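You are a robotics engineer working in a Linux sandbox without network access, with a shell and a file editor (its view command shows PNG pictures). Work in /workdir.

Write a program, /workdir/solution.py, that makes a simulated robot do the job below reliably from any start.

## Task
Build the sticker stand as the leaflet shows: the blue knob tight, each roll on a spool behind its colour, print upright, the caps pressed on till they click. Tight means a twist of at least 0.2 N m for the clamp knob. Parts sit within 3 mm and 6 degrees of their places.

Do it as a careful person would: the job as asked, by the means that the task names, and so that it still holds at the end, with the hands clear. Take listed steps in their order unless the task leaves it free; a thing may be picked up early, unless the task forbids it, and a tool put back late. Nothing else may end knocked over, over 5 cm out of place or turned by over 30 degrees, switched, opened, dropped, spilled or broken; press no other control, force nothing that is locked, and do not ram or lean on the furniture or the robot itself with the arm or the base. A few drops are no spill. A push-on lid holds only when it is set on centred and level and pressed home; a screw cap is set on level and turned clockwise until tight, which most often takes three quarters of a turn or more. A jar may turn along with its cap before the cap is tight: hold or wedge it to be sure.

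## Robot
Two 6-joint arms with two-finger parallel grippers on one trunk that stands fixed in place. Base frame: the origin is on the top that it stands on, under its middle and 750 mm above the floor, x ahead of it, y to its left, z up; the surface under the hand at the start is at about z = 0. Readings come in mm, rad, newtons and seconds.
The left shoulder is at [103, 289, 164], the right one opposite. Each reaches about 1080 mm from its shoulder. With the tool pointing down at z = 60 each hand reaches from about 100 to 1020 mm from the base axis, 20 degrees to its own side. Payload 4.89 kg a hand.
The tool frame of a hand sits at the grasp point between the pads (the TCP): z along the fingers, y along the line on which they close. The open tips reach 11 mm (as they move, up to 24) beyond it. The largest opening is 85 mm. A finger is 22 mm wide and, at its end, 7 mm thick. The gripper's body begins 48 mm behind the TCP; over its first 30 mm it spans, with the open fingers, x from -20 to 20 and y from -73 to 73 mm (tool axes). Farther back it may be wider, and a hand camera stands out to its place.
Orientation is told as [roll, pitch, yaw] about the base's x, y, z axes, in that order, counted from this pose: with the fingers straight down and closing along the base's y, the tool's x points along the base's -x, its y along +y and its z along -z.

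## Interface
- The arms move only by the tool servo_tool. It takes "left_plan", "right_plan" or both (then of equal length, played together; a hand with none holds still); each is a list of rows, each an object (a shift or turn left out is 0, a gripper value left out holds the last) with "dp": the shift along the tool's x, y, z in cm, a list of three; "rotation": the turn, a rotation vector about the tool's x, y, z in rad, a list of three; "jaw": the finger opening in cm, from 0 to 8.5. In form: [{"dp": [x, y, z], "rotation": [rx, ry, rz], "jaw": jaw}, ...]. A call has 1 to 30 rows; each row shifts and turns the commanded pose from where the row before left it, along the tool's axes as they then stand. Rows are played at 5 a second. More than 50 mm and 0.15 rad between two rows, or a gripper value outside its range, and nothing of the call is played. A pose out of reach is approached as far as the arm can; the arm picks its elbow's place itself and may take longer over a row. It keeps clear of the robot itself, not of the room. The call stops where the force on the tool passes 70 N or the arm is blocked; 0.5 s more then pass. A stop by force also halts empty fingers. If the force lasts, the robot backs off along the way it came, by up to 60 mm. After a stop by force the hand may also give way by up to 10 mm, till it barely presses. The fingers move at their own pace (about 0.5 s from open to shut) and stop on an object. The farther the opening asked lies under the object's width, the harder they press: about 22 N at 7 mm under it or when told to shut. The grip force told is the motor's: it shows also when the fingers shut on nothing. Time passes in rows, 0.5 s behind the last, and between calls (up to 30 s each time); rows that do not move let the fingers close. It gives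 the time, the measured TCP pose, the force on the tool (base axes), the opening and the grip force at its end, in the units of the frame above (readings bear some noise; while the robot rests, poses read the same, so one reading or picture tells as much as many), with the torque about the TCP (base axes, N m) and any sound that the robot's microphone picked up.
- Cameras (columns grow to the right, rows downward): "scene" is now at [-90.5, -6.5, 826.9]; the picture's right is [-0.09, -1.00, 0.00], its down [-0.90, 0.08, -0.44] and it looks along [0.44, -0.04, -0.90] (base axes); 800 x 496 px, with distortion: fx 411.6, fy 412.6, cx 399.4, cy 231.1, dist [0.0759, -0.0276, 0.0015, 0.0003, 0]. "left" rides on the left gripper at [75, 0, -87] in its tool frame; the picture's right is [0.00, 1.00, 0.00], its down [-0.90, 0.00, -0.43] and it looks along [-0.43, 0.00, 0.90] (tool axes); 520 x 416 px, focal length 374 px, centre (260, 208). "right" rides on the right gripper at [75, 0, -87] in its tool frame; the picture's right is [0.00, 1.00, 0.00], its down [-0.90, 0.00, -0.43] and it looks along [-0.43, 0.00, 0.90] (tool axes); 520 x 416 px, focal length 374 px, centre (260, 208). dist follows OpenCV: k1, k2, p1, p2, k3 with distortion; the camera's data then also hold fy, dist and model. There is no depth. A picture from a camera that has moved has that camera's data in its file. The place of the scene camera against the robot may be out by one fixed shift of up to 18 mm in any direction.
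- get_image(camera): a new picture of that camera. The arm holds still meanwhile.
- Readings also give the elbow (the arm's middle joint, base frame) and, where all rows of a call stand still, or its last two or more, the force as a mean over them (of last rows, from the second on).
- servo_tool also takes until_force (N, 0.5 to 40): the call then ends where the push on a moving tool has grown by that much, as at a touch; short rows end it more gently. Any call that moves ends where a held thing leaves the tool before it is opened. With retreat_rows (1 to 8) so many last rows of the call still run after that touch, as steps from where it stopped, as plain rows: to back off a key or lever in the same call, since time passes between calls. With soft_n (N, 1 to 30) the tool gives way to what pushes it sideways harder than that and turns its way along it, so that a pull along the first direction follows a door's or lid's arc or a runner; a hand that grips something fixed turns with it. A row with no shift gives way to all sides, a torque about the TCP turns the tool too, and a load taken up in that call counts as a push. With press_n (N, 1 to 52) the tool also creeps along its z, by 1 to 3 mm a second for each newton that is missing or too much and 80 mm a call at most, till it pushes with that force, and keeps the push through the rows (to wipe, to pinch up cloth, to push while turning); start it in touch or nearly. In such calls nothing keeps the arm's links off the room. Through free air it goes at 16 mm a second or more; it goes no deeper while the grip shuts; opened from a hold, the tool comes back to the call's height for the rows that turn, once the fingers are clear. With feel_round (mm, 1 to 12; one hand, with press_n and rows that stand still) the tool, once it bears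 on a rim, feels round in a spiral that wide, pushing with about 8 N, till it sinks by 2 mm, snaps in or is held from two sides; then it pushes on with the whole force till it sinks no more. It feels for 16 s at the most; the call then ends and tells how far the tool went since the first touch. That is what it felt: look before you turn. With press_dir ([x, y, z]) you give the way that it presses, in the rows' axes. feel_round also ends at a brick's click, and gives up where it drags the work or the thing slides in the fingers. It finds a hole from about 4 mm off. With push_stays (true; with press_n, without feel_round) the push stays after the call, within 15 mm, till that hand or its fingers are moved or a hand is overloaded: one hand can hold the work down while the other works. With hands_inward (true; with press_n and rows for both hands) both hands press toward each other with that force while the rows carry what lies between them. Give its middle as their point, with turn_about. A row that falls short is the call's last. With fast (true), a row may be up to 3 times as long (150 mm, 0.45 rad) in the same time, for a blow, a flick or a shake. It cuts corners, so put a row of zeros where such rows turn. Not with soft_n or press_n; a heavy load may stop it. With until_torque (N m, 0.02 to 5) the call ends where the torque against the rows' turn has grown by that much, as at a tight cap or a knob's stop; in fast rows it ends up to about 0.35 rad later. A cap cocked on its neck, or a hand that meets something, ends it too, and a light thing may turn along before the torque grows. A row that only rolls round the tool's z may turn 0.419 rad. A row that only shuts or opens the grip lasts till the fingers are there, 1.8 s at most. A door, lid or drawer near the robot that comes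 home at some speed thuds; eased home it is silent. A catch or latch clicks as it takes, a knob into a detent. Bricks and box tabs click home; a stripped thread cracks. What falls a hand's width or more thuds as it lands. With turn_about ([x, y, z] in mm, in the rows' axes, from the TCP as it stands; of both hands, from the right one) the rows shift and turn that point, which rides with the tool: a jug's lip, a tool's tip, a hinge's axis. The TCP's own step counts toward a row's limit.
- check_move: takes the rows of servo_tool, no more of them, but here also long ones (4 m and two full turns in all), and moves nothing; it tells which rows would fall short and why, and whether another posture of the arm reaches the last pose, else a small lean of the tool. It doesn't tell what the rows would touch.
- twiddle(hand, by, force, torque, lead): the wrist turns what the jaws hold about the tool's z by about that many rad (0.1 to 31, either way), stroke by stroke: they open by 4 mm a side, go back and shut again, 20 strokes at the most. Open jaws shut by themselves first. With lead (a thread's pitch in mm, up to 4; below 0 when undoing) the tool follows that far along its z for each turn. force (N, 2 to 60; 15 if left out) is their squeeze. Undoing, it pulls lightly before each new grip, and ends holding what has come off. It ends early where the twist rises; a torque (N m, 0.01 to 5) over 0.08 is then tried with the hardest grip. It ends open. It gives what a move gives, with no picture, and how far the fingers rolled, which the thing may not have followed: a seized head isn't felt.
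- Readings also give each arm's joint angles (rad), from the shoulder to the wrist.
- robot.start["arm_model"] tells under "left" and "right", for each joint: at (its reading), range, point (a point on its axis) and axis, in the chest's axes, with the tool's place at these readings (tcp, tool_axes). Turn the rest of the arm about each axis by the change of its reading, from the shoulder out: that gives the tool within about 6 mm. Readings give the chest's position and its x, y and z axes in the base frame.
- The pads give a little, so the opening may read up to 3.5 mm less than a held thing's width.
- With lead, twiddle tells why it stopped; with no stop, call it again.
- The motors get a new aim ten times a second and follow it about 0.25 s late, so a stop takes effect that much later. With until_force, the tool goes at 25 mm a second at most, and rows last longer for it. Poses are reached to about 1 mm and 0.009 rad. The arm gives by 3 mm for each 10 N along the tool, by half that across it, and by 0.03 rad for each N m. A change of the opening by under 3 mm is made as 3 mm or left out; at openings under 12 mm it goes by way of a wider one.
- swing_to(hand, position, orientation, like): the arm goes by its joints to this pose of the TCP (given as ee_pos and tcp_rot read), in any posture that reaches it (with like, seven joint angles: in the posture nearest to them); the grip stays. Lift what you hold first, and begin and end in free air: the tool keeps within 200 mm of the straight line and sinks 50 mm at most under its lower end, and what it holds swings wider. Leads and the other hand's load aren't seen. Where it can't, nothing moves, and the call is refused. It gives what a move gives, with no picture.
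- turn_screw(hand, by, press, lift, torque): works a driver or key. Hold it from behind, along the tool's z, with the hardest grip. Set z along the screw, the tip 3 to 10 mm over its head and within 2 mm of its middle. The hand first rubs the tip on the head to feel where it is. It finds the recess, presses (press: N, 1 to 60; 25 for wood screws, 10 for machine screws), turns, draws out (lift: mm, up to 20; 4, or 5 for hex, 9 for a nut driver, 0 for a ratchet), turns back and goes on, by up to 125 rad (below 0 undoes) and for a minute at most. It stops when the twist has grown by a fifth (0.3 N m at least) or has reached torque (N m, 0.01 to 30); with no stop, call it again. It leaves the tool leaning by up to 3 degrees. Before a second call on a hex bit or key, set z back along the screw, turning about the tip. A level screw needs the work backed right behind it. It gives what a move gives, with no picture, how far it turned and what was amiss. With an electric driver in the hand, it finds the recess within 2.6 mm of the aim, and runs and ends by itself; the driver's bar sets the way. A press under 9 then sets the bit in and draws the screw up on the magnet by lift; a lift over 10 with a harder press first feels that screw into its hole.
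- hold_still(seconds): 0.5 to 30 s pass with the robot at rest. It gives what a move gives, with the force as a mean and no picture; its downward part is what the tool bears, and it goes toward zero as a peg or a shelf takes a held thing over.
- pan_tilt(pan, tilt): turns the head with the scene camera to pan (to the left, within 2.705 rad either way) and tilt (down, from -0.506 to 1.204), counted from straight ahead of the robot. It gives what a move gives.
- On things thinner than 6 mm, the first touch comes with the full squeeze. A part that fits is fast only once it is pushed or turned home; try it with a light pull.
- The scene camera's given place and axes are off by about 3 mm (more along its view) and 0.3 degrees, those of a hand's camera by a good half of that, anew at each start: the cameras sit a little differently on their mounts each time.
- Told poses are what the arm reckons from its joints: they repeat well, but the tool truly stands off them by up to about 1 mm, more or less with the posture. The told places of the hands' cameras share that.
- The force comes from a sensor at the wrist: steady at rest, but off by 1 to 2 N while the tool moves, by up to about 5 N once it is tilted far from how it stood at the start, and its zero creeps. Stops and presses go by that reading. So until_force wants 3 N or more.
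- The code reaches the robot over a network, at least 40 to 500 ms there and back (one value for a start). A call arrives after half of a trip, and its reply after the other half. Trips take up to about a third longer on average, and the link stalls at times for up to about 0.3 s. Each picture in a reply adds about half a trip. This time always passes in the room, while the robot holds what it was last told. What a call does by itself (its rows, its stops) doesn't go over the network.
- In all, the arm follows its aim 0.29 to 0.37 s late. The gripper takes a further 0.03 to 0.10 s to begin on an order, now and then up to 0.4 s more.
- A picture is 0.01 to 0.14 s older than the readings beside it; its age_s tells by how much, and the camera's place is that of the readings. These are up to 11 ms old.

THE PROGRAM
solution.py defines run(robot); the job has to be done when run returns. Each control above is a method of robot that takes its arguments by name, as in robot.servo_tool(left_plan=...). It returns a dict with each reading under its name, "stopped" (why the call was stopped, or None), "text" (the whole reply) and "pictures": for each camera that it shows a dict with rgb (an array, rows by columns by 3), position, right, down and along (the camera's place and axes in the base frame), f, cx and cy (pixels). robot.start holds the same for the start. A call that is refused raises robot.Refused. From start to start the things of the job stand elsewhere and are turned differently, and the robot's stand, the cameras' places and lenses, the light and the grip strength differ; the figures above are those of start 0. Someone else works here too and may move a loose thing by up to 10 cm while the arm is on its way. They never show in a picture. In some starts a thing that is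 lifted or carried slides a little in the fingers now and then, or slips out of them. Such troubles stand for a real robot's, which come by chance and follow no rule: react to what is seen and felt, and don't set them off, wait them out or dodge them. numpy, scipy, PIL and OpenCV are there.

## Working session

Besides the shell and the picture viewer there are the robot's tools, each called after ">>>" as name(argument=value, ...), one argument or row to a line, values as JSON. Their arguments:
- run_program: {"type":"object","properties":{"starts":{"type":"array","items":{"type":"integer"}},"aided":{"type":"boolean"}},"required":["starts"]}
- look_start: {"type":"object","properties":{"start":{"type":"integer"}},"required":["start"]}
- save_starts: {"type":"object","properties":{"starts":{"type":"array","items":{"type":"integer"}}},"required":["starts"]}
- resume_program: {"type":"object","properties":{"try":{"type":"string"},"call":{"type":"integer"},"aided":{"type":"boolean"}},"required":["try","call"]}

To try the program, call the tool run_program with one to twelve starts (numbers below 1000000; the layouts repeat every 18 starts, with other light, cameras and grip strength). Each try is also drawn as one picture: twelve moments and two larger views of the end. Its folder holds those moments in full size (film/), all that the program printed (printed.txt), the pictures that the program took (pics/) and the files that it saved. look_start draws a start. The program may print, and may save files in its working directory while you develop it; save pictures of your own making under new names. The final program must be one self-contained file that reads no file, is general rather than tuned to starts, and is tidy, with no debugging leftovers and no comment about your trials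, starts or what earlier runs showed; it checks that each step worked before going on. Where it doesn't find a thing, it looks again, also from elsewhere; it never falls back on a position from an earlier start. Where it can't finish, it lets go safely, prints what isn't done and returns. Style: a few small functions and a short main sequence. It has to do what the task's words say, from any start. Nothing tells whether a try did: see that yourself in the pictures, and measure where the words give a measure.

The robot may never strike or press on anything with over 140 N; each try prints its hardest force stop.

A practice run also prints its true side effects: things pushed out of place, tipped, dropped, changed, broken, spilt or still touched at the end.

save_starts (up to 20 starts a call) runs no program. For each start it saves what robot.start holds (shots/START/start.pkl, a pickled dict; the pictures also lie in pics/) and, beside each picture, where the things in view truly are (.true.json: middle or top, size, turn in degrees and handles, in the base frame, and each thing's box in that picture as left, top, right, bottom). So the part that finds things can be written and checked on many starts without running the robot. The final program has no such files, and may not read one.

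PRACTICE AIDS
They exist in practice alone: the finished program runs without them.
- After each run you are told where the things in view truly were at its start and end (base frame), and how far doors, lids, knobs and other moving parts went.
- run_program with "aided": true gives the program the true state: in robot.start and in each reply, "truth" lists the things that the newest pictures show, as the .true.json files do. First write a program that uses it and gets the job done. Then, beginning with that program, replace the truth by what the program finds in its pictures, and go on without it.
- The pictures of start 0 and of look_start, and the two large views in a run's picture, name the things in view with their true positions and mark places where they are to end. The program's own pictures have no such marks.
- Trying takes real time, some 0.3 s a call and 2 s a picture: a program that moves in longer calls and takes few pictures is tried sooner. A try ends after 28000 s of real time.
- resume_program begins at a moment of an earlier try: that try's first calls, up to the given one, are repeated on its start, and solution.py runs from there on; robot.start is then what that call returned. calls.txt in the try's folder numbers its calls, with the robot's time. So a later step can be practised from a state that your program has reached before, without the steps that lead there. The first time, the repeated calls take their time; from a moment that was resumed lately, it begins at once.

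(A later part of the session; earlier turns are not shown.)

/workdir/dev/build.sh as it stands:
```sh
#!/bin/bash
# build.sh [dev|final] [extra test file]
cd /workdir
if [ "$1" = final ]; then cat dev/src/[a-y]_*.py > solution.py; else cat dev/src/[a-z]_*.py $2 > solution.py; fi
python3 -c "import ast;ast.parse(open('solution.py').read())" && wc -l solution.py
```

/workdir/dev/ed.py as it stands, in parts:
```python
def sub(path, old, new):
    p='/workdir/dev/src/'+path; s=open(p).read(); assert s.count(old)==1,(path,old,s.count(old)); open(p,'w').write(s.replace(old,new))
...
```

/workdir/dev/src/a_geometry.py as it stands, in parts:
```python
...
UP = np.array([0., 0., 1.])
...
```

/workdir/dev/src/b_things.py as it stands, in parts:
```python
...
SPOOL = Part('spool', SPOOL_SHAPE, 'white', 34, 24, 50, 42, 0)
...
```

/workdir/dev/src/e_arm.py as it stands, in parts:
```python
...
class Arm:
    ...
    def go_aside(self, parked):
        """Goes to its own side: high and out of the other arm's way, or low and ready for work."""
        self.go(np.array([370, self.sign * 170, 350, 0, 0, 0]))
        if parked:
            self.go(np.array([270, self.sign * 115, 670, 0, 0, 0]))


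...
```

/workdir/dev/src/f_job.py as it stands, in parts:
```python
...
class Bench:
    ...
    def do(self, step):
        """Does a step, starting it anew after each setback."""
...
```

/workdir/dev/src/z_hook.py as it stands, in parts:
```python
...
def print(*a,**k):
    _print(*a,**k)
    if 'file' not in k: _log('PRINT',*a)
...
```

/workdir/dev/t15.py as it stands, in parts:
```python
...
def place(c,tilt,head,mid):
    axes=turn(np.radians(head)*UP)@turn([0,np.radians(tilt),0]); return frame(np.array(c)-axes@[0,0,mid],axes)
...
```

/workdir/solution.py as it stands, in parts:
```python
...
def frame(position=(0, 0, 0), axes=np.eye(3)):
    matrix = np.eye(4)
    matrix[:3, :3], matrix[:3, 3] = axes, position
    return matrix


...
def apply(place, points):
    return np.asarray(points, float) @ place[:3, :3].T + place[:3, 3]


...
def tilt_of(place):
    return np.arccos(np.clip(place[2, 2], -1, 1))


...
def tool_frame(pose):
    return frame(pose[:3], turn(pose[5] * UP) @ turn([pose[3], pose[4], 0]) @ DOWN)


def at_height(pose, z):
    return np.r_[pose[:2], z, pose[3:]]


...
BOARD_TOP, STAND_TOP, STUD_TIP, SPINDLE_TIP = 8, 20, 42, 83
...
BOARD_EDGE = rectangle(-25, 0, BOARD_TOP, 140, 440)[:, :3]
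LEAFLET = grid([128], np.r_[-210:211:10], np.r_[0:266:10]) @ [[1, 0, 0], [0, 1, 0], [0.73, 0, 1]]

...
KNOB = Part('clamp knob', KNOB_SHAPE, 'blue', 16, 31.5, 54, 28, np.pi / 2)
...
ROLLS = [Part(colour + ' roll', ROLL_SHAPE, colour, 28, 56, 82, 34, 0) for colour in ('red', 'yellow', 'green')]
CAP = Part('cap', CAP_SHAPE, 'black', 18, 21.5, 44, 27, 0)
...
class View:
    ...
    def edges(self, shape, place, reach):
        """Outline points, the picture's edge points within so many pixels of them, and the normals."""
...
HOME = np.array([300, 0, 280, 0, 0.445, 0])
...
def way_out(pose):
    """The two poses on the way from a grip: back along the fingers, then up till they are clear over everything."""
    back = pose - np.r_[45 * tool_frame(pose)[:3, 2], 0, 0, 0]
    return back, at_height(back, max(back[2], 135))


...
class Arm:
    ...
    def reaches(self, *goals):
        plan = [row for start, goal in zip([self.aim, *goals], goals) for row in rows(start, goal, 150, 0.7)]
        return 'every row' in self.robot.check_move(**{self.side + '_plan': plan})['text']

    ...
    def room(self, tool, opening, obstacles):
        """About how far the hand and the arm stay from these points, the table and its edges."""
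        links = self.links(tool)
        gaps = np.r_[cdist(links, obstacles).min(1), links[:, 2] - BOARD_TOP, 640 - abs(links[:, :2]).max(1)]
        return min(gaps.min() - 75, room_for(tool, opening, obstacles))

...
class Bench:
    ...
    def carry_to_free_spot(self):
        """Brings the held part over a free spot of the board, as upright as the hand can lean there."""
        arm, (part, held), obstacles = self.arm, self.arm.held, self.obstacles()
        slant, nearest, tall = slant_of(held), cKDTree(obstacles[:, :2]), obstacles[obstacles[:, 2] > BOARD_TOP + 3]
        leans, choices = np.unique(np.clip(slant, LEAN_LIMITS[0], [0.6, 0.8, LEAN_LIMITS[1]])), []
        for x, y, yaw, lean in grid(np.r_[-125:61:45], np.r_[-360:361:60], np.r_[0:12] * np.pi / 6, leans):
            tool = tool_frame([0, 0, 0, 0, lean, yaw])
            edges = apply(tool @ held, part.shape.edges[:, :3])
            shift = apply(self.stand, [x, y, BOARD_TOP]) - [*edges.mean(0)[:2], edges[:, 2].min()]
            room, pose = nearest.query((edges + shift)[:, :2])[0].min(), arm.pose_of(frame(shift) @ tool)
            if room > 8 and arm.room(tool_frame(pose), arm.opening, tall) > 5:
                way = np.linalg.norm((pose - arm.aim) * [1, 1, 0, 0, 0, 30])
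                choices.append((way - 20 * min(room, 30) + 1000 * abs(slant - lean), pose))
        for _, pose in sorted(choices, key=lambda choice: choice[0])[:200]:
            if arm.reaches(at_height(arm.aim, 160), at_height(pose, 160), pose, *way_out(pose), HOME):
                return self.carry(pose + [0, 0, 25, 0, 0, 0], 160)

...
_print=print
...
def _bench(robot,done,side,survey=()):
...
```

```bash
cd /workdir/dev; python3 - <<'E'
from ed import *
sub('b_things','[0.73, 0, 1]]','[0.55, 0, 1]]')
sub('e_arm','''        """About how far the hand and the arm stay from these points, the table and its edges."""
        links = self.links(tool)
''','''        """About how far the hand and the arm, here and drawn back, stay from these points, the table and its edges."""
        links = np.vstack([self.links(tool), self.links(tool @ frame([0, 0, -45]))])
''')
sub('f_job','''            if arm.reaches(at_height(arm.aim, 160), at_height(pose, 160), pose, *way_out(pose), HOME):
''','''            above = np.r_[apply(tool_frame(pose) @ held, part.shape.middle)[:2], 135, 0, 0, part.yaw]
            if arm.reaches(at_height(arm.aim, 160), at_height(pose, 160), pose, *way_out(pose), HOME) \\
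                    and arm.reaches(HOME, above, at_height(above, BOARD_TOP + part.grip)):
''')
E
cat ed.py; grep -n "0.55, 0, 1\|drawn back\|above" src/*.py
cat > /tmp/t.py <<'E'
def _test(robot):
    b,steps=_bench(robot,0,'right',(KNOB,CAP,*ROLLS))
    _print([(t.part.name,t.place[:3,3].round(),round(tilt_of(t.place),2)) for t in b.loose])
E
tail -5 ../runs/024_start101/calls.txt; sed -n 186,190p ../runs/024_start101/calls.txt; ls ../runs | tail -30; grep -n "_test" -A14 ../runs/031_start101/solution.py | tail -22
```

```text
def sub(path, old, new):
    p='/workdir/dev/src/'+path; s=open(p).read(); assert s.count(old)==1,(path,old,s.count(old)); open(p,'w').write(s.replace(old,new))
def cut(path, start, end, new):
    p='/workdir/dev/src/'+path; s=open(p).read(); i=s.index(start); j=s.index(end,i) if end else len(s); open(p,'w').write(s[:i]+new+s[j:])
src/c_seeing.py:106:        """The pixels where a patch of this colour and radius stands out, seen from above."""
src/d_finding.py:128:    """All standing parts in a picture from above, and the toppled ones of some kinds; at one spot the best fit counts."""
src/f_job.py:101:        above = obstacles[:, 2] > max(part.shape.lowest(place), floor_at(self.stand, place[:3, 3])) + 3
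src/f_job.py:102:        obstacles = obstacles[above & (np.linalg.norm(obstacles[:, :2] - place[:2, 3], axis=1) > 13)]
src/f_job.py:225:        """Turns the knob clockwise until it is down on the bar and the twist is well above what counts as tight."""
184 213.4 s servo_tool
185 213.5 s get_image
186 220.8 s check_move
187 222.3 s servo_tool
188 222.3 s get_image
186 220.8 s check_move
187 222.3 s servo_tool
188 222.3 s get_image
018_start28
018_start41
019_start41
020_start41
021_start100
021_start101
021_start102
021_start103
021_start104
021_start105
022_start105
023_start101
023_start104
024_start101
024_start104
025_start101
026_start106
026_start107
026_start108
026_start109
026_start110
026_start111
027_start106
028_start106
029_start106
030_start106
031_start106
032_start106
033_start104
034_start104Traceback (most recent call last):
  File "<stdin>", line 2, in <module>
  File "/workdir/dev/ed.py", line 2, in sub
    p='/workdir/dev/src/'+path; s=open(p).read(); assert s.count(old)==1,(path,old,s.count(old)); open(p,'w').write(s.replace(old,new))
                                  ~~~~^^^
FileNotFoundError: [Errno 2] No such file or directory: '/workdir/dev/src/b_things'
grep: ../runs/031_start101/solution.py: No such file or directory
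```

```bash
cd /workdir/dev; python3 - <<'E'
from ed import *
sub('b_things.py','[0.73, 0, 1]]','[0.55, 0, 1]]')
sub('e_arm.py','''        """About how far the hand and the arm stay from these points, the table and its edges."""
        links = self.links(tool)
''','''        """About how far the hand and the arm, here and drawn back, stay from these points, the table and its edges."""
        links = np.vstack([self.links(tool), self.links(tool @ frame([0, 0, -45]))])
''')
sub('f_job.py','''            if arm.reaches(at_height(arm.aim, 160), at_height(pose, 160), pose, *way_out(pose), HOME):
''','''            regrip = np.r_[apply(tool_frame(pose) @ held, part.shape.middle)[:2], 35, 0, 0, part.yaw]
            if arm.reaches(at_height(arm.aim, 160), at_height(pose, 160), pose, *way_out(pose), HOME, regrip):
''')
E
grep -n "def _test" -A16 ../runs/025_start101/solution.py;  grep -n "def _test" -A16 ../runs/033_start104/solution.py; grep -n "def _test" -A16 ../runs/024_start101/solution.py; tail -30 ../runs/025_start101/log.txt | cut -c1-200
```

```text
1024:def _test(robot):
1025-    kinds={KNOB,SPOOL,ROLLS[0],CAP}
1026-    b,steps=_bench(robot,0,'left',kinds); b.upset=set(kinds)
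1027-    for step in steps:
1028-        try: b.do(step)
1029-        except Setback as e: print('GAVE UP',e)
1054:def _test(robot):
1055-    kinds={KNOB,SPOOL,ROLLS[0],CAP}
1056-    b,steps=_bench(robot,0,'left',kinds); b.upset=set(kinds)
1057-    for step in steps:
1058-        try: b.do(step)
1059-        except Setback as e: print('GAVE UP',e)
1020:def _test(robot):
1021-    b=Bench(robot); b.change_arms(); b.find_stand()
1022-    for spot in LOOKOUTS[:3]: b.survey(spot)
1023-    steps=leaflet_steps(list(b.words))
1024-    for i in (1,2,5,8):
1025-        spot=_topple(b,steps[i]); print('toppled',steps[i].part.name,spot,b.arm.reply['clock'])
1026-        b.upset={steps[i].part}
1027-        b.survey(spot); b.survey(spot,height=140); b.upset=set()
look 174 _lk survey
  survey [ 250. -278.] {} cap[ 220 -279   29]t177h-53 cap[ 203 -350    7]
[1566.3] l go [ 249.69 -279.08  140.      0.      0.45    0.  ] = None -> [ 249.3  -278.4   139.8     0.      0.44    0.  ] f [0.4, 0.7, 2.9] w 85.0 
look 175 _lk survey
  survey [ 220. -279.] {'height': 140} cap[ 221 -279   31]t177h43 cap[ 204 -349    8]
== FIT cap (35, -100, 71) RAISED
PRINT cap: there is no way to grip it
[1571.2] l jaw 85 = None -> [ 249.4  -278.3   140.2    -0.      0.44    0.  ] f [0.2, 0.8, 2.7] w 85.0 
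[1572.3] l go [ 268.95 -278.86  180.56    0.      0.45    0.  ] = None -> [ 268.9  -278.5   180.4    -0.      0.44    0.  ] f [0.8, 0.4, 2.2] w 85.0 
[1573.2] l go [ 268.95 -278.86  180.56    0.      0.45    0.  ] = None -> [ 268.8  -278.6   180.6    -0.      0.44    0.  ] f [0.6, 0.4, 2.1] w 85.0 
[1574.1] l jaw 85 = None -> [ 268.8  -278.6   180.6    -0.      0.44    0.  ] f [0.8, 0.4, 1.8] w 85.0 
[1576.5] l go [300.     0.   280.     0.     0.45   0.  ] = None -> [300.8   -0.4  279.3   -0.     0.45   0.  ] f [0.2, -0.3, 1.2] w 85.0 
look 176 _lk find_stand
[1578.4] l go [ 353.72 -140.05  150.      0.      0.      0.  ] = None -> [ 354.4 -141.1  150.     0.     0.    -0. ] f [-0.2, -0.1, 0.8] w 85.0 
look 177 _lk look_at_stand
  stand [318.77 -40.07  -0.2 ] tilt 0.0 yaw -0.0 score 0.87
  follow cap OK [ 354.09 -138.69   54.4 ] tilt 0.0 yaw -0.0 d [  0.38   1.4  -20.39] score 0.43
[1580.7] l go [ 279.3  -278.4   280.      0.      0.45    0.  ] = None -> [ 278.9  -278.2   280.3     0.      0.44   -0.  ] f [0.3, 0.2, 1.9] w 85.0 
look 178 _lk survey
  survey [ 249. -278.] {} cap[ 220 -279   28]t178h-81 cap[ 203 -350    6]
[1591.3] l go [ 249.75 -278.96  140.      0.      0.45    0.  ] = None -> [ 249.7  -280.    140.1    -0.      0.45   -0.  ] f [0.0, 1.3, 2.2] w 85.0 
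look 179 _lk survey
  survey [ 220. -279.] {'height': 140} cap[ 221 -279   31]t176h-121 cap[ 204 -349    8]
== FIT cap (35, -100, 71) RAISED
PRINT cap: there is no way to grip it
[1595.8] l jaw 85 = None -> [ 249.7  -279.9   140.4    -0.      0.45   -0.  ] f [0.1, 1.4, 2.4] w 85.0 
[1596.9] l go [ 269.1  -279.26  180.65   -0.      0.45   -0.  ] = None -> [ 269.1  -279.3   180.7    -0.      0.45   -0.  ] f [0.3, 0.4, 2.0] w 85.0 
[1597.8] l go [ 269.1  -279.26  180.65   -0.      0.45   -0.  ] = None -> [ 269.   -279.4   180.6    -0.      0.45   -0.  ] f [0.3, 0.2, 1.9] w 85.0 
[1598.7] l jaw 85 = None -> [ 269.1  -279.4   180.6    -0.      0.45   -0.  ] f [0.5, 0.3, 2.0] w 85.0 
PRINT GAVE UP the cap could not be fitted
```

```bash
cd /workdir; cat > /tmp/t.py <<'E'
def _test(robot):
    kinds={KNOB,SPOOL,ROLLS[0],CAP}
    b,steps=_bench(robot,0,'left',kinds); b.upset=set(kinds)
    for step in steps:
        try: b.do(step)
        except Setback as e: print('GAVE UP',e)
    b.arm.go_aside(False)
E
dev/build.sh dev /tmp/t.py
```

```text
1070 solution.py
```

>>> resume_program(
  try="024_start101",
  call=188,
  aided=true,
)

```text
start 101: the program ran to its end; ended at 1728 s after 1001 calls; force stops 0; side effects: none; picture: runs/035_start101/film.png
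truly, at the start (base frame, mm): roll spool middle [360.0, 200.0, 32.0], turned -90.0 degrees; red sticker roll middle [365.0, -370.0, 28.0], turned -90.0 degrees; roll spool middle [235.0, 205.0, 32.0], turned -90.0 degrees; yellow sticker roll middle [302.0, -267.0, 28.0], turned -64.0 degrees; roll spool middle [300.0, 310.0, 32.0], turned -90.0 degrees; green sticker roll middle [380.0, -275.0, 28.0], turned -90.0 degrees; guide bar middle [188.0, -40.0, 34.0], turned -90.0 degrees; spindle cap middle [200.0, -275.0, 19.0], turned -90.0 degrees; spindle cap middle [205.0, -350.0, 19.0], turned -90.0 degrees; spindle cap middle [280.0, -365.0, 19.0], turned -90.0 degrees; clamp knob middle [200.0, 295.0, 17.0], turned -90.0 degrees; leaflet middle [549.0, -53.0, 133.0], turned -89.0 degrees; sticker stand base middle [320.0, -40.0, 45.0], turned -90.0 degrees; sticker kit board middle [295.0, -40.0, 19.0], turned -90.0 degrees
truly, at the end (base frame, mm): roll spool middle [354.0, -40.0, 47.0], turned -137.0 degrees; red sticker roll middle [354.0, 59.0, 47.0], turned -139.0 degrees; roll spool middle [355.0, -140.0, 47.0], turned -90.0 degrees; yellow sticker roll middle [354.0, -40.0, 47.0], turned -64.0 degrees; roll spool middle [354.0, 60.0, 47.0], turned -90.0 degrees; green sticker roll middle [355.0, -141.0, 47.0], turned -90.0 degrees; guide bar middle [265.0, -41.0, 46.0], turned -90.0 degrees; spindle cap middle [133.0, -193.0, 13.0], turned 51.0 degrees; spindle cap middle [354.0, -40.0, 81.0], turned -69.0 degrees; spindle cap middle [354.0, 60.0, 81.0], turned -90.0 degrees; clamp knob middle [264.0, -41.0, 41.0], turned 74.0 degrees; leaflet middle [549.0, -53.0, 133.0], turned -89.0 degrees; sticker stand base middle [319.0, -41.0, 45.0], turned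 -90.0 degrees; sticker kit board middle [295.0, -40.0, 19.0], turned -90.0 degrees
clamp knob: it has to be stood up and gripped anew
red roll: it has to be stood up and gripped anew
red roll: it has to be stood up and gripped anew
red roll: it has to be stood up and gripped anew
red roll: it has to be stood up and gripped anew
cap: it has to be stood up and gripped anew
cap: it has to be stood up and gripped anew
cap: there is no way to grip it
cap: there is no way to grip it
cap: there is no way to grip it
cap: there is no way to grip it
cap: there is no way to grip it
cap: there is no way to grip it
cap: there is no way to grip it
cap: there is no way to grip it
GAVE UP the cap could not be fitted
```

```bash
cd /workdir; grep -n "== FIT\|PRINT" runs/035_start101/log.txt | cut -c1-150
```

```text
50:== FIT guide bar (-55, 0, 20) None
89:== FIT clamp knob (-55, 0, 32) RAISED
90:PRINT clamp knob: it has to be stood up and gripped anew
201:== FIT clamp knob (-55, 0, 32) None
236:== FIT spool (35, -100, 23) None
271:== FIT spool (35, 0, 23) None
306:== FIT spool (35, 100, 23) None
330:== FIT red roll (35, 100, 27) RAISED
331:PRINT red roll: it has to be stood up and gripped anew
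366:== FIT red roll (35, 100, 27) RAISED
367:PRINT red roll: it has to be stood up and gripped anew
397:== FIT red roll (35, 100, 27) RAISED
398:PRINT red roll: it has to be stood up and gripped anew
440:== FIT red roll (35, 100, 27) RAISED
441:PRINT red roll: it has to be stood up and gripped anew
530:== FIT red roll (35, 100, 27) None
569:== FIT yellow roll (35, 0, 27) None
601:== FIT green roll (35, -100, 27) None
638:== FIT cap (35, 100, 71) None
678:== FIT cap (35, 0, 71) None
699:== FIT cap (35, -100, 71) RAISED
700:PRINT cap: it has to be stood up and gripped anew
800:== FIT cap (35, -100, 71) RAISED
801:PRINT cap: it has to be stood up and gripped anew
860:== FIT cap (35, -100, 71) RAISED
861:PRINT cap: there is no way to grip it
896:== FIT cap (35, -100, 71) RAISED
897:PRINT cap: there is no way to grip it
935:== FIT cap (35, -100, 71) RAISED
936:PRINT cap: there is no way to grip it
974:== FIT cap (35, -100, 71) RAISED
975:PRINT cap: there is no way to grip it
998:== FIT cap (35, -100, 71) RAISED
999:PRINT cap: there is no way to grip it
1022:== FIT cap (35, -100, 71) RAISED
1023:PRINT cap: there is no way to grip it
1046:== FIT cap (35, -100, 71) RAISED
1047:PRINT cap: there is no way to grip it
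1085:== FIT cap (35, -100, 71) RAISED
1086:PRINT cap: there is no way to grip it
1091:PRINT GAVE UP the cap could not be fitted
```

```bash
cd /workdir; sed -n 690,935p runs/035_start101/log.txt | grep -v "unreachable\|jaw 85" | cut -c1-190 | head -120
```

```text
[1173.6] l go [ 194.59 -272.6   135.     -0.     -0.5    -0.23] = None -> [ 195.1  -272.9   135.5    -0.     -0.5    -0.22] f [0.1, 1.1, 0.0] w 85.0 
[1174.7] l jaw 61.0 = None -> [ 195.1  -273.    135.4    -0.     -0.5    -0.23] f [-0.1, 0.9, -0.2] w 61.2 
[1177.8] l probe [ 194.59 -272.6    75.59   -0.     -0.5    -0.23] ('step', 10) = False -> [ 194.   -272.8    75.2    -0.     -0.5    -0.23] f [0.5, 0.4, 0.9] w 61.2 
[1180.3] l probe [ 215.61 -277.43   36.1    -0.     -0.5    -0.23] ('step', 10) = False -> [ 215.3  -276.8    35.9    -0.     -0.5    -0.23] f [-0.1, 0.2, -0.3] w 61.2 
look 115 _lk pick
  follow cap OK [ 220.53 -278.82   28.03] tilt 177.0 yaw -180.0 d [-0.05 -0.24  0.53] score 0.75
[1182.2] l jaw 0 = None -> [ 215.2  -277.1    36.3     0.     -0.5    -0.23] f [0.4, 1.0, 2.1] w 38.2 
== FIT cap (35, -100, 71) RAISED
PRINT cap: it has to be stood up and gripped anew
[1189.8] l go [ 215.61 -277.43  160.     -0.     -0.5    -0.23] 25 = None -> [ 216.1  -277.2   159.5     0.01   -0.5    -0.23] f [-0.1, 1.0, 0.0] w 38.2 
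[1192.7] l go [ 253.48 -279.49  160.      0.      0.8     0.  ] 25 = None -> [ 253.8 -280.   159.8    0.     0.8    0. ] f [-0.6, -0.6, 2.2] w 38.2 
[1197.4] l probe [ 253.48 -279.49   60.13    0.      0.8     0.  ] ('step', 10) = False -> [ 253.6 -280.    59.3   -0.     0.8   -0. ] f [-0.3, -0.9, 2.5] w 38.2 
[1199.7] l probe [ 253.48 -279.49   10.      0.      0.8     0.  ] ('step', 4) = True -> [ 253.6 -280.    36.    -0.     0.8   -0. ] f [0.1, 0.2, 2.9] w 38.2 stopped in row 8 (left hand): th
[1201.0] l jaw 61.0 = None -> [ 253.5 -279.9   36.    -0.     0.8   -0. ] f [0.0, 0.5, 2.6] w 60.8 
[1202.1] l go [ 285.76 -279.49   67.35    0.      0.8     0.  ] = None -> [ 286.2 -279.8   67.6   -0.     0.8   -0. ] f [-0.9, -0.1, 2.4] w 60.8 
[1203.2] l go [ 285.76 -279.49  135.      0.      0.8     0.  ] = None -> [ 286.1 -279.6  134.7   -0.     0.8    0. ] f [0.1, 0.2, 2.3] w 60.8 
[1206.7] l go [300.     0.   280.     0.     0.45   0.  ] = None -> [300.3   -0.2  280.4   -0.01   0.45  -0.  ] f [-0.4, 0.1, 2.1] w 84.6 
look 116 _lk find_stand
[1208.5] l go [ 352.89 -139.51  150.      0.      0.      0.  ] = None -> [ 352.9 -140.4  149.7    0.     0.    -0. ] f [0.4, 1.0, 2.2] w 84.6 
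look 117 _lk look_at_stand
  stand [318.89 -40.13   0.11] tilt 0.0 yaw -0.0 score 0.87
  follow cap OK [ 349.32 -139.74   64.94] tilt 0.0 yaw -0.0 d [ -4.53   0.41 -10.17] score 0.39
[1210.8] l go [ 283.6  -280.    280.      0.      0.45    0.  ] = None -> [ 282.9  -280.1   279.8     0.      0.44   -0.  ] f [1.0, 0.5, 2.2] w 84.6 
look 118 _lk survey
  survey [ 254. -280.] {} cap[ 219 -278   28]t177h-41
[1219.4] l go [ 248.63 -278.34  140.      0.      0.45    0.  ] = None -> [ 248.4  -279.1   139.3     0.      0.45   -0.  ] f [-0.4, 0.4, 2.3] w 84.6 
look 119 _lk survey
  survey [ 219. -278.] {'height': 140} cap[ 220 -278   31]t177h-122
[1226.4] l go [ 215.91 -304.61  135.      0.     -0.5     1.41] = None -> [ 215.6  -304.7   134.7     0.     -0.5     1.41] f [-0.8, -0.1, 1.3] w 84.6 
look 120 _lk pick
  follow cap OK [ 221.91 -280.11   28.45] tilt 178.0 yaw 179.6 d [ 1.76 -1.89 -2.91] score 0.75
[1229.0] l go [ 219.62 -306.72  135.      0.     -0.5     1.48] = None -> [ 220.1  -306.5   134.6     0.     -0.5     1.48] f [-0.8, -0.2, 1.2] w 84.6 
[1230.1] l jaw 61.0 = None -> [ 220.   -306.6   135.      0.     -0.5     1.48] f [-0.8, -0.2, 1.4] w 60.8 
[1233.1] l probe [ 219.62 -306.72   76.54    0.     -0.5     1.48] ('step', 10) = False -> [ 220.1  -306.9    76.8     0.     -0.5     1.48] f [-1.4, -0.1, 0.9] w 60.8 
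[1235.6] l probe [ 221.47 -285.23   37.05    0.     -0.5     1.48] ('step', 10) = False -> [ 221.9  -285.7    37.5     0.     -0.5     1.48] f [-0.8, -0.4, 0.7] w 60.8 
look 121 _lk pick
  follow cap OK [ 221.97 -276.94   27.63] tilt 179.2 yaw 179.7 d [ 0.06  3.17 -0.82] score 0.54
[1237.5] l jaw 0 = None -> [ 221.7  -285.8    37.6     0.     -0.5     1.48] f [-1.6, -0.4, 0.9] w 39.4 
== FIT cap (35, -100, 71) RAISED
PRINT cap: it has to be stood up and gripped anew
[1243.1] l go [ 221.47 -285.23  160.      0.     -0.5     1.48] 25 = None -> [ 221.5  -285.3   159.9     0.     -0.5     1.48] f [-1.1, -0.3, 0.2] w 39.4 
[1247.8] l go [ 210.56 -229.71  160.     -0.      1.05   -0.52] 25 = None -> [ 210.6  -229.7   161.1     0.      1.05   -0.52] f [-1.2, -1.6, 1.8] w 39.4 
[1252.4] l probe [ 210.56 -229.71   62.11   -0.      1.05   -0.52] ('step', 10) = False -> [ 210.2  -229.7    62.4     0.01    1.05   -0.52] f [-0.6, -1.6, 2.3] w 39.4 
[1255.0] l probe [ 210.56 -229.71   10.     -0.      1.05   -0.52] ('step', 4) = True -> [ 210.6  -229.7    34.9     0.01    1.05   -0.52] f [-1.4, -1.0, 3.0] w 39.4 stopped in row 10 (left 
[1256.1] l jaw 61.0 = None -> [ 210.6  -229.7    34.9     0.01    1.05   -0.52] f [-1.4, -1.1, 2.3] w 60.8 
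[1257.2] l go [ 244.37 -249.23   57.29   -0.      1.05   -0.52] = None -> [ 244.1  -249.1    56.8    -0.      1.05   -0.52] f [-0.5, -1.2, 2.0] w 60.8 
[1258.3] l go [ 244.37 -249.23  135.     -0.      1.05   -0.52] = None -> [ 243.9  -248.9   135.2    -0.      1.05   -0.53] f [0.2, -1.1, 1.4] w 60.8 
[1261.8] l go [300.     0.   280.     0.     0.45   0.  ] = None -> [300.4    0.1  280.3   -0.     0.45  -0.  ] f [-0.9, 0.5, 1.8] w 84.6 
look 122 _lk find_stand
[1263.8] l go [ 353.85 -140.15  150.      0.      0.      0.  ] = None -> [ 354.1 -140.2  150.6    0.    -0.    -0. ] f [0.4, 1.1, 1.9] w 84.6 
look 123 _lk look_at_stand
  stand [318.51 -40.09   0.23] tilt 0.0 yaw -0.0 score 0.88
  follow cap OK [ 348.68 -139.62   65.78] tilt 0.0 yaw -0.0 d [-4.8   0.48 -9.45] score 0.39
[1265.9] l go [ 240.6  -229.7   280.      0.      0.45    0.  ] = None -> [ 240.3  -229.8   279.5     0.      0.44    0.  ] f [0.2, 0.0, 1.3] w 84.6 
look 124 _lk survey
  survey [ 211. -230.] {} 
[1274.8] l go [300.     0.   280.     0.     0.45   0.  ] = None -> [300.5    0.2  280.4   -0.     0.45   0.  ] f [-0.1, -0.5, 2.3] w 84.6 
look 125 _lk survey
  survey [270   0] {} cap[ 124 -186   17]t118h-41
[1288.0] l go [ 153.52 -185.66  140.      0.      0.45    0.  ] = None -> [ 152.9  -185.1   139.7     0.      0.45   -0.  ] f [0.1, 0.8, 2.2] w 84.6 
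look 126 _lk survey
  survey [ 124. -186.] {'height': 140} 
[1294.5] l go [300.   300.   280.     0.     0.45   0.  ] = None -> [299.4  300.3  279.5   -0.     0.45  -0.  ] f [-0.8, 0.4, 2.8] w 84.6 
look 127 _lk survey
  survey [270 300] {} 
[1304.8] l go [ 300.   -300.    280.      0.      0.45    0.  ] = None -> [ 298.3  -299.2   279.7     0.      0.45   -0.  ] f [-0.1, 1.0, 2.2] w 84.6 
look 128 _lk survey
  survey [ 270 -300] {} cap[ 134 -193    1]
[1314.9] l go [ 163.68 -193.28  140.      0.      0.45    0.  ] = None -> [ 162.9  -193.2   140.4     0.      0.45   -0.  ] f [0.4, 0.4, 2.4] w 84.6 
look 129 _lk survey
  survey [ 134. -193.] {'height': 140} cap[ 125 -186   17]t117h-39
== FIT cap (35, -100, 71) RAISED
PRINT cap: there is no way to grip it
[1319.5] l go [ 182.84 -193.27  180.73    0.      0.45   -0.  ] = None -> [ 182.8  -193.3   181.4     0.      0.45   -0.  ] f [-0.9, 0.7, 1.7] w 84.6 
[1320.4] l go [ 182.84 -193.27  180.73    0.      0.45   -0.  ] = None -> [ 183.1  -193.5   180.2     0.      0.45   -0.  ] f [-0.6, 0.7, 1.7] w 84.6 
[1323.5] l go [300.     0.   280.     0.     0.45   0.  ] = None -> [299.     0.2  280.4   -0.     0.44   0.  ] f [-1.0, 0.1, 1.4] w 84.6 
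look 130 _lk find_stand
[1325.4] l go [ 353.47 -140.11  150.      0.      0.      0.  ] = None -> [ 353.3 -140.3  150.     0.     0.    -0. ] f [-0.2, 0.5, 2.0] w 84.6 
look 131 _lk look_at_stand
  stand [318.37 -40.33   0.27] tilt 0.0 yaw -0.0 score 0.87
  follow cap OK [ 349.51 -139.48   63.69] tilt 0.0 yaw -0.0 d [ -3.8    0.87 -11.59] score 0.39
[1327.6] l go [ 192.9  -193.2   280.      0.      0.45    0.  ] = None -> [ 191.9  -192.7   280.1    -0.      0.44    0.  ] f [-0.7, 0.3, 2.0] w 84.6 
look 132 _lk survey
  survey [ 163. -193.] {} 
[1335.7] l go [ 154.66 -186.16  280.      0.      0.45    0.  ] = None -> [ 154.2  -185.8   279.6    -0.      0.44   -0.  ] f [0.9, 0.2, 2.5] w 84.6 
look 133 _lk survey
  survey [ 125. -186.] {} cap[ 124 -187   13]t118h-40
[1344.7] l go [ 154.08 -186.79  140.      0.      0.45    0.  ] = None -> [ 153.6  -186.4   139.9    -0.      0.45   -0.  ] f [0.2, 0.5, 2.4] w 84.6 
look 134 _lk survey
  survey [ 124. -187.] {'height': 140} 
[1349.5] l go [300.     0.   280.     0.     0.45   0.  ] = None -> [299.9    0.3  279.5   -0.     0.44   0.  ] f [0.0, 1.3, 2.4] w 84.6 
look 135 _lk survey
  survey [270   0] {} cap[ 122 -186   16]t118h-40
[1362.9] l go [ 152.42 -186.33  140.      0.      0.45    0.  ] = None -> [ 152.1  -185.9   139.2     0.      0.44   -0.  ] f [0.3, 0.3, 1.6] w 84.6 
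look 136 _lk survey
  survey [ 122. -186.] {'height': 140} 
[1369.7] l go [300.   300.   280.     0.     0.45   0.  ] = None -> [299.6  299.6  280.9    0.     0.44   0.  ] f [-0.2, -0.2, 2.0] w 84.6 
look 137 _lk survey
  survey [270 300] {} 
[1380.3] l go [ 300.   -300.    280.      0.      0.45    0.  ] = None -> [ 299.7  -300.4   279.2     0.01    0.44    0.  ] f [0.0, 1.0, 1.9] w 84.6 
look 138 _lk survey
  survey [ 270 -300] {} cap[ 134 -193    1]
[1390.2] l go [ 163.64 -193.44  140.      0.      0.45    0.  ] = None -> [ 163.3  -193.5   140.2     0.      0.44    0.  ] f [0.1, 0.4, 2.4] w 84.6 
look 139 _lk survey
  survey [ 134. -193.] {'height': 140} cap[ 125 -186   18]t117h-39
== FIT cap (35, -100, 71) RAISED
PRINT cap: there is no way to grip it
[1394.9] l go [ 182.88 -193.48  180.69    0.      0.44    0.  ] = None -> [ 182.2  -193.6   181.6     0.      0.44    0.  ] f [-0.4, -0.2, 1.7] w 84.6 
[1395.8] l go [ 182.88 -193.48  180.69    0.      0.44    0.  ] = None -> [ 183.1  -193.6   180.3     0.      0.44    0.  ] f [-0.5, -0.2, 1.7] w 84.6 
[1398.9] l go [300.     0.   280.     0.     0.45   0.  ] = None -> [299.9    0.7  279.3   -0.01   0.45  -0.  ] f [-0.5, 0.2, 2.1] w 84.6 
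look 140 _lk find_stand
[1401.0] l go [ 353.32 -140.35  150.      0.      0.      0.  ] = None -> [ 353.2  -141.    149.2    -0.      0.01   -0.  ] f [-0.7, 0.8, 1.7] w 84.6 
look 141 _lk look_at_stand
  stand [318.55 -40.05   0.33] tilt 0.0 yaw 0.0 score 0.88
  follow cap OK [ 349.88 -139.58   63.91] tilt 0.0 yaw 0.0 d [ -3.72   0.45 -11.42] score 0.41
[1403.3] l go [ 193.3  -193.5   280.      0.      0.45    0.  ] = None -> [ 193.6  -193.6   279.7     0.      0.44    0.  ] f [-0.6, -0.4, 1.7] w 84.6 
look 142 _lk survey
  survey [ 163. -194.] {} cap[ 123 -187   14]t118h-40
[1411.5] l go [ 153.47 -187.12  140.      0.      0.45    0.  ] = None -> [ 152.6  -186.9   140.4     0.      0.45    0.  ] f [-0.2, 1.1, 1.8] w 84.6 
look 143 _lk survey
```

```bash
cd /workdir; cp -r dev/src dev/old/src_036; dev/build.sh dev
```

```text
1063 solution.py
```

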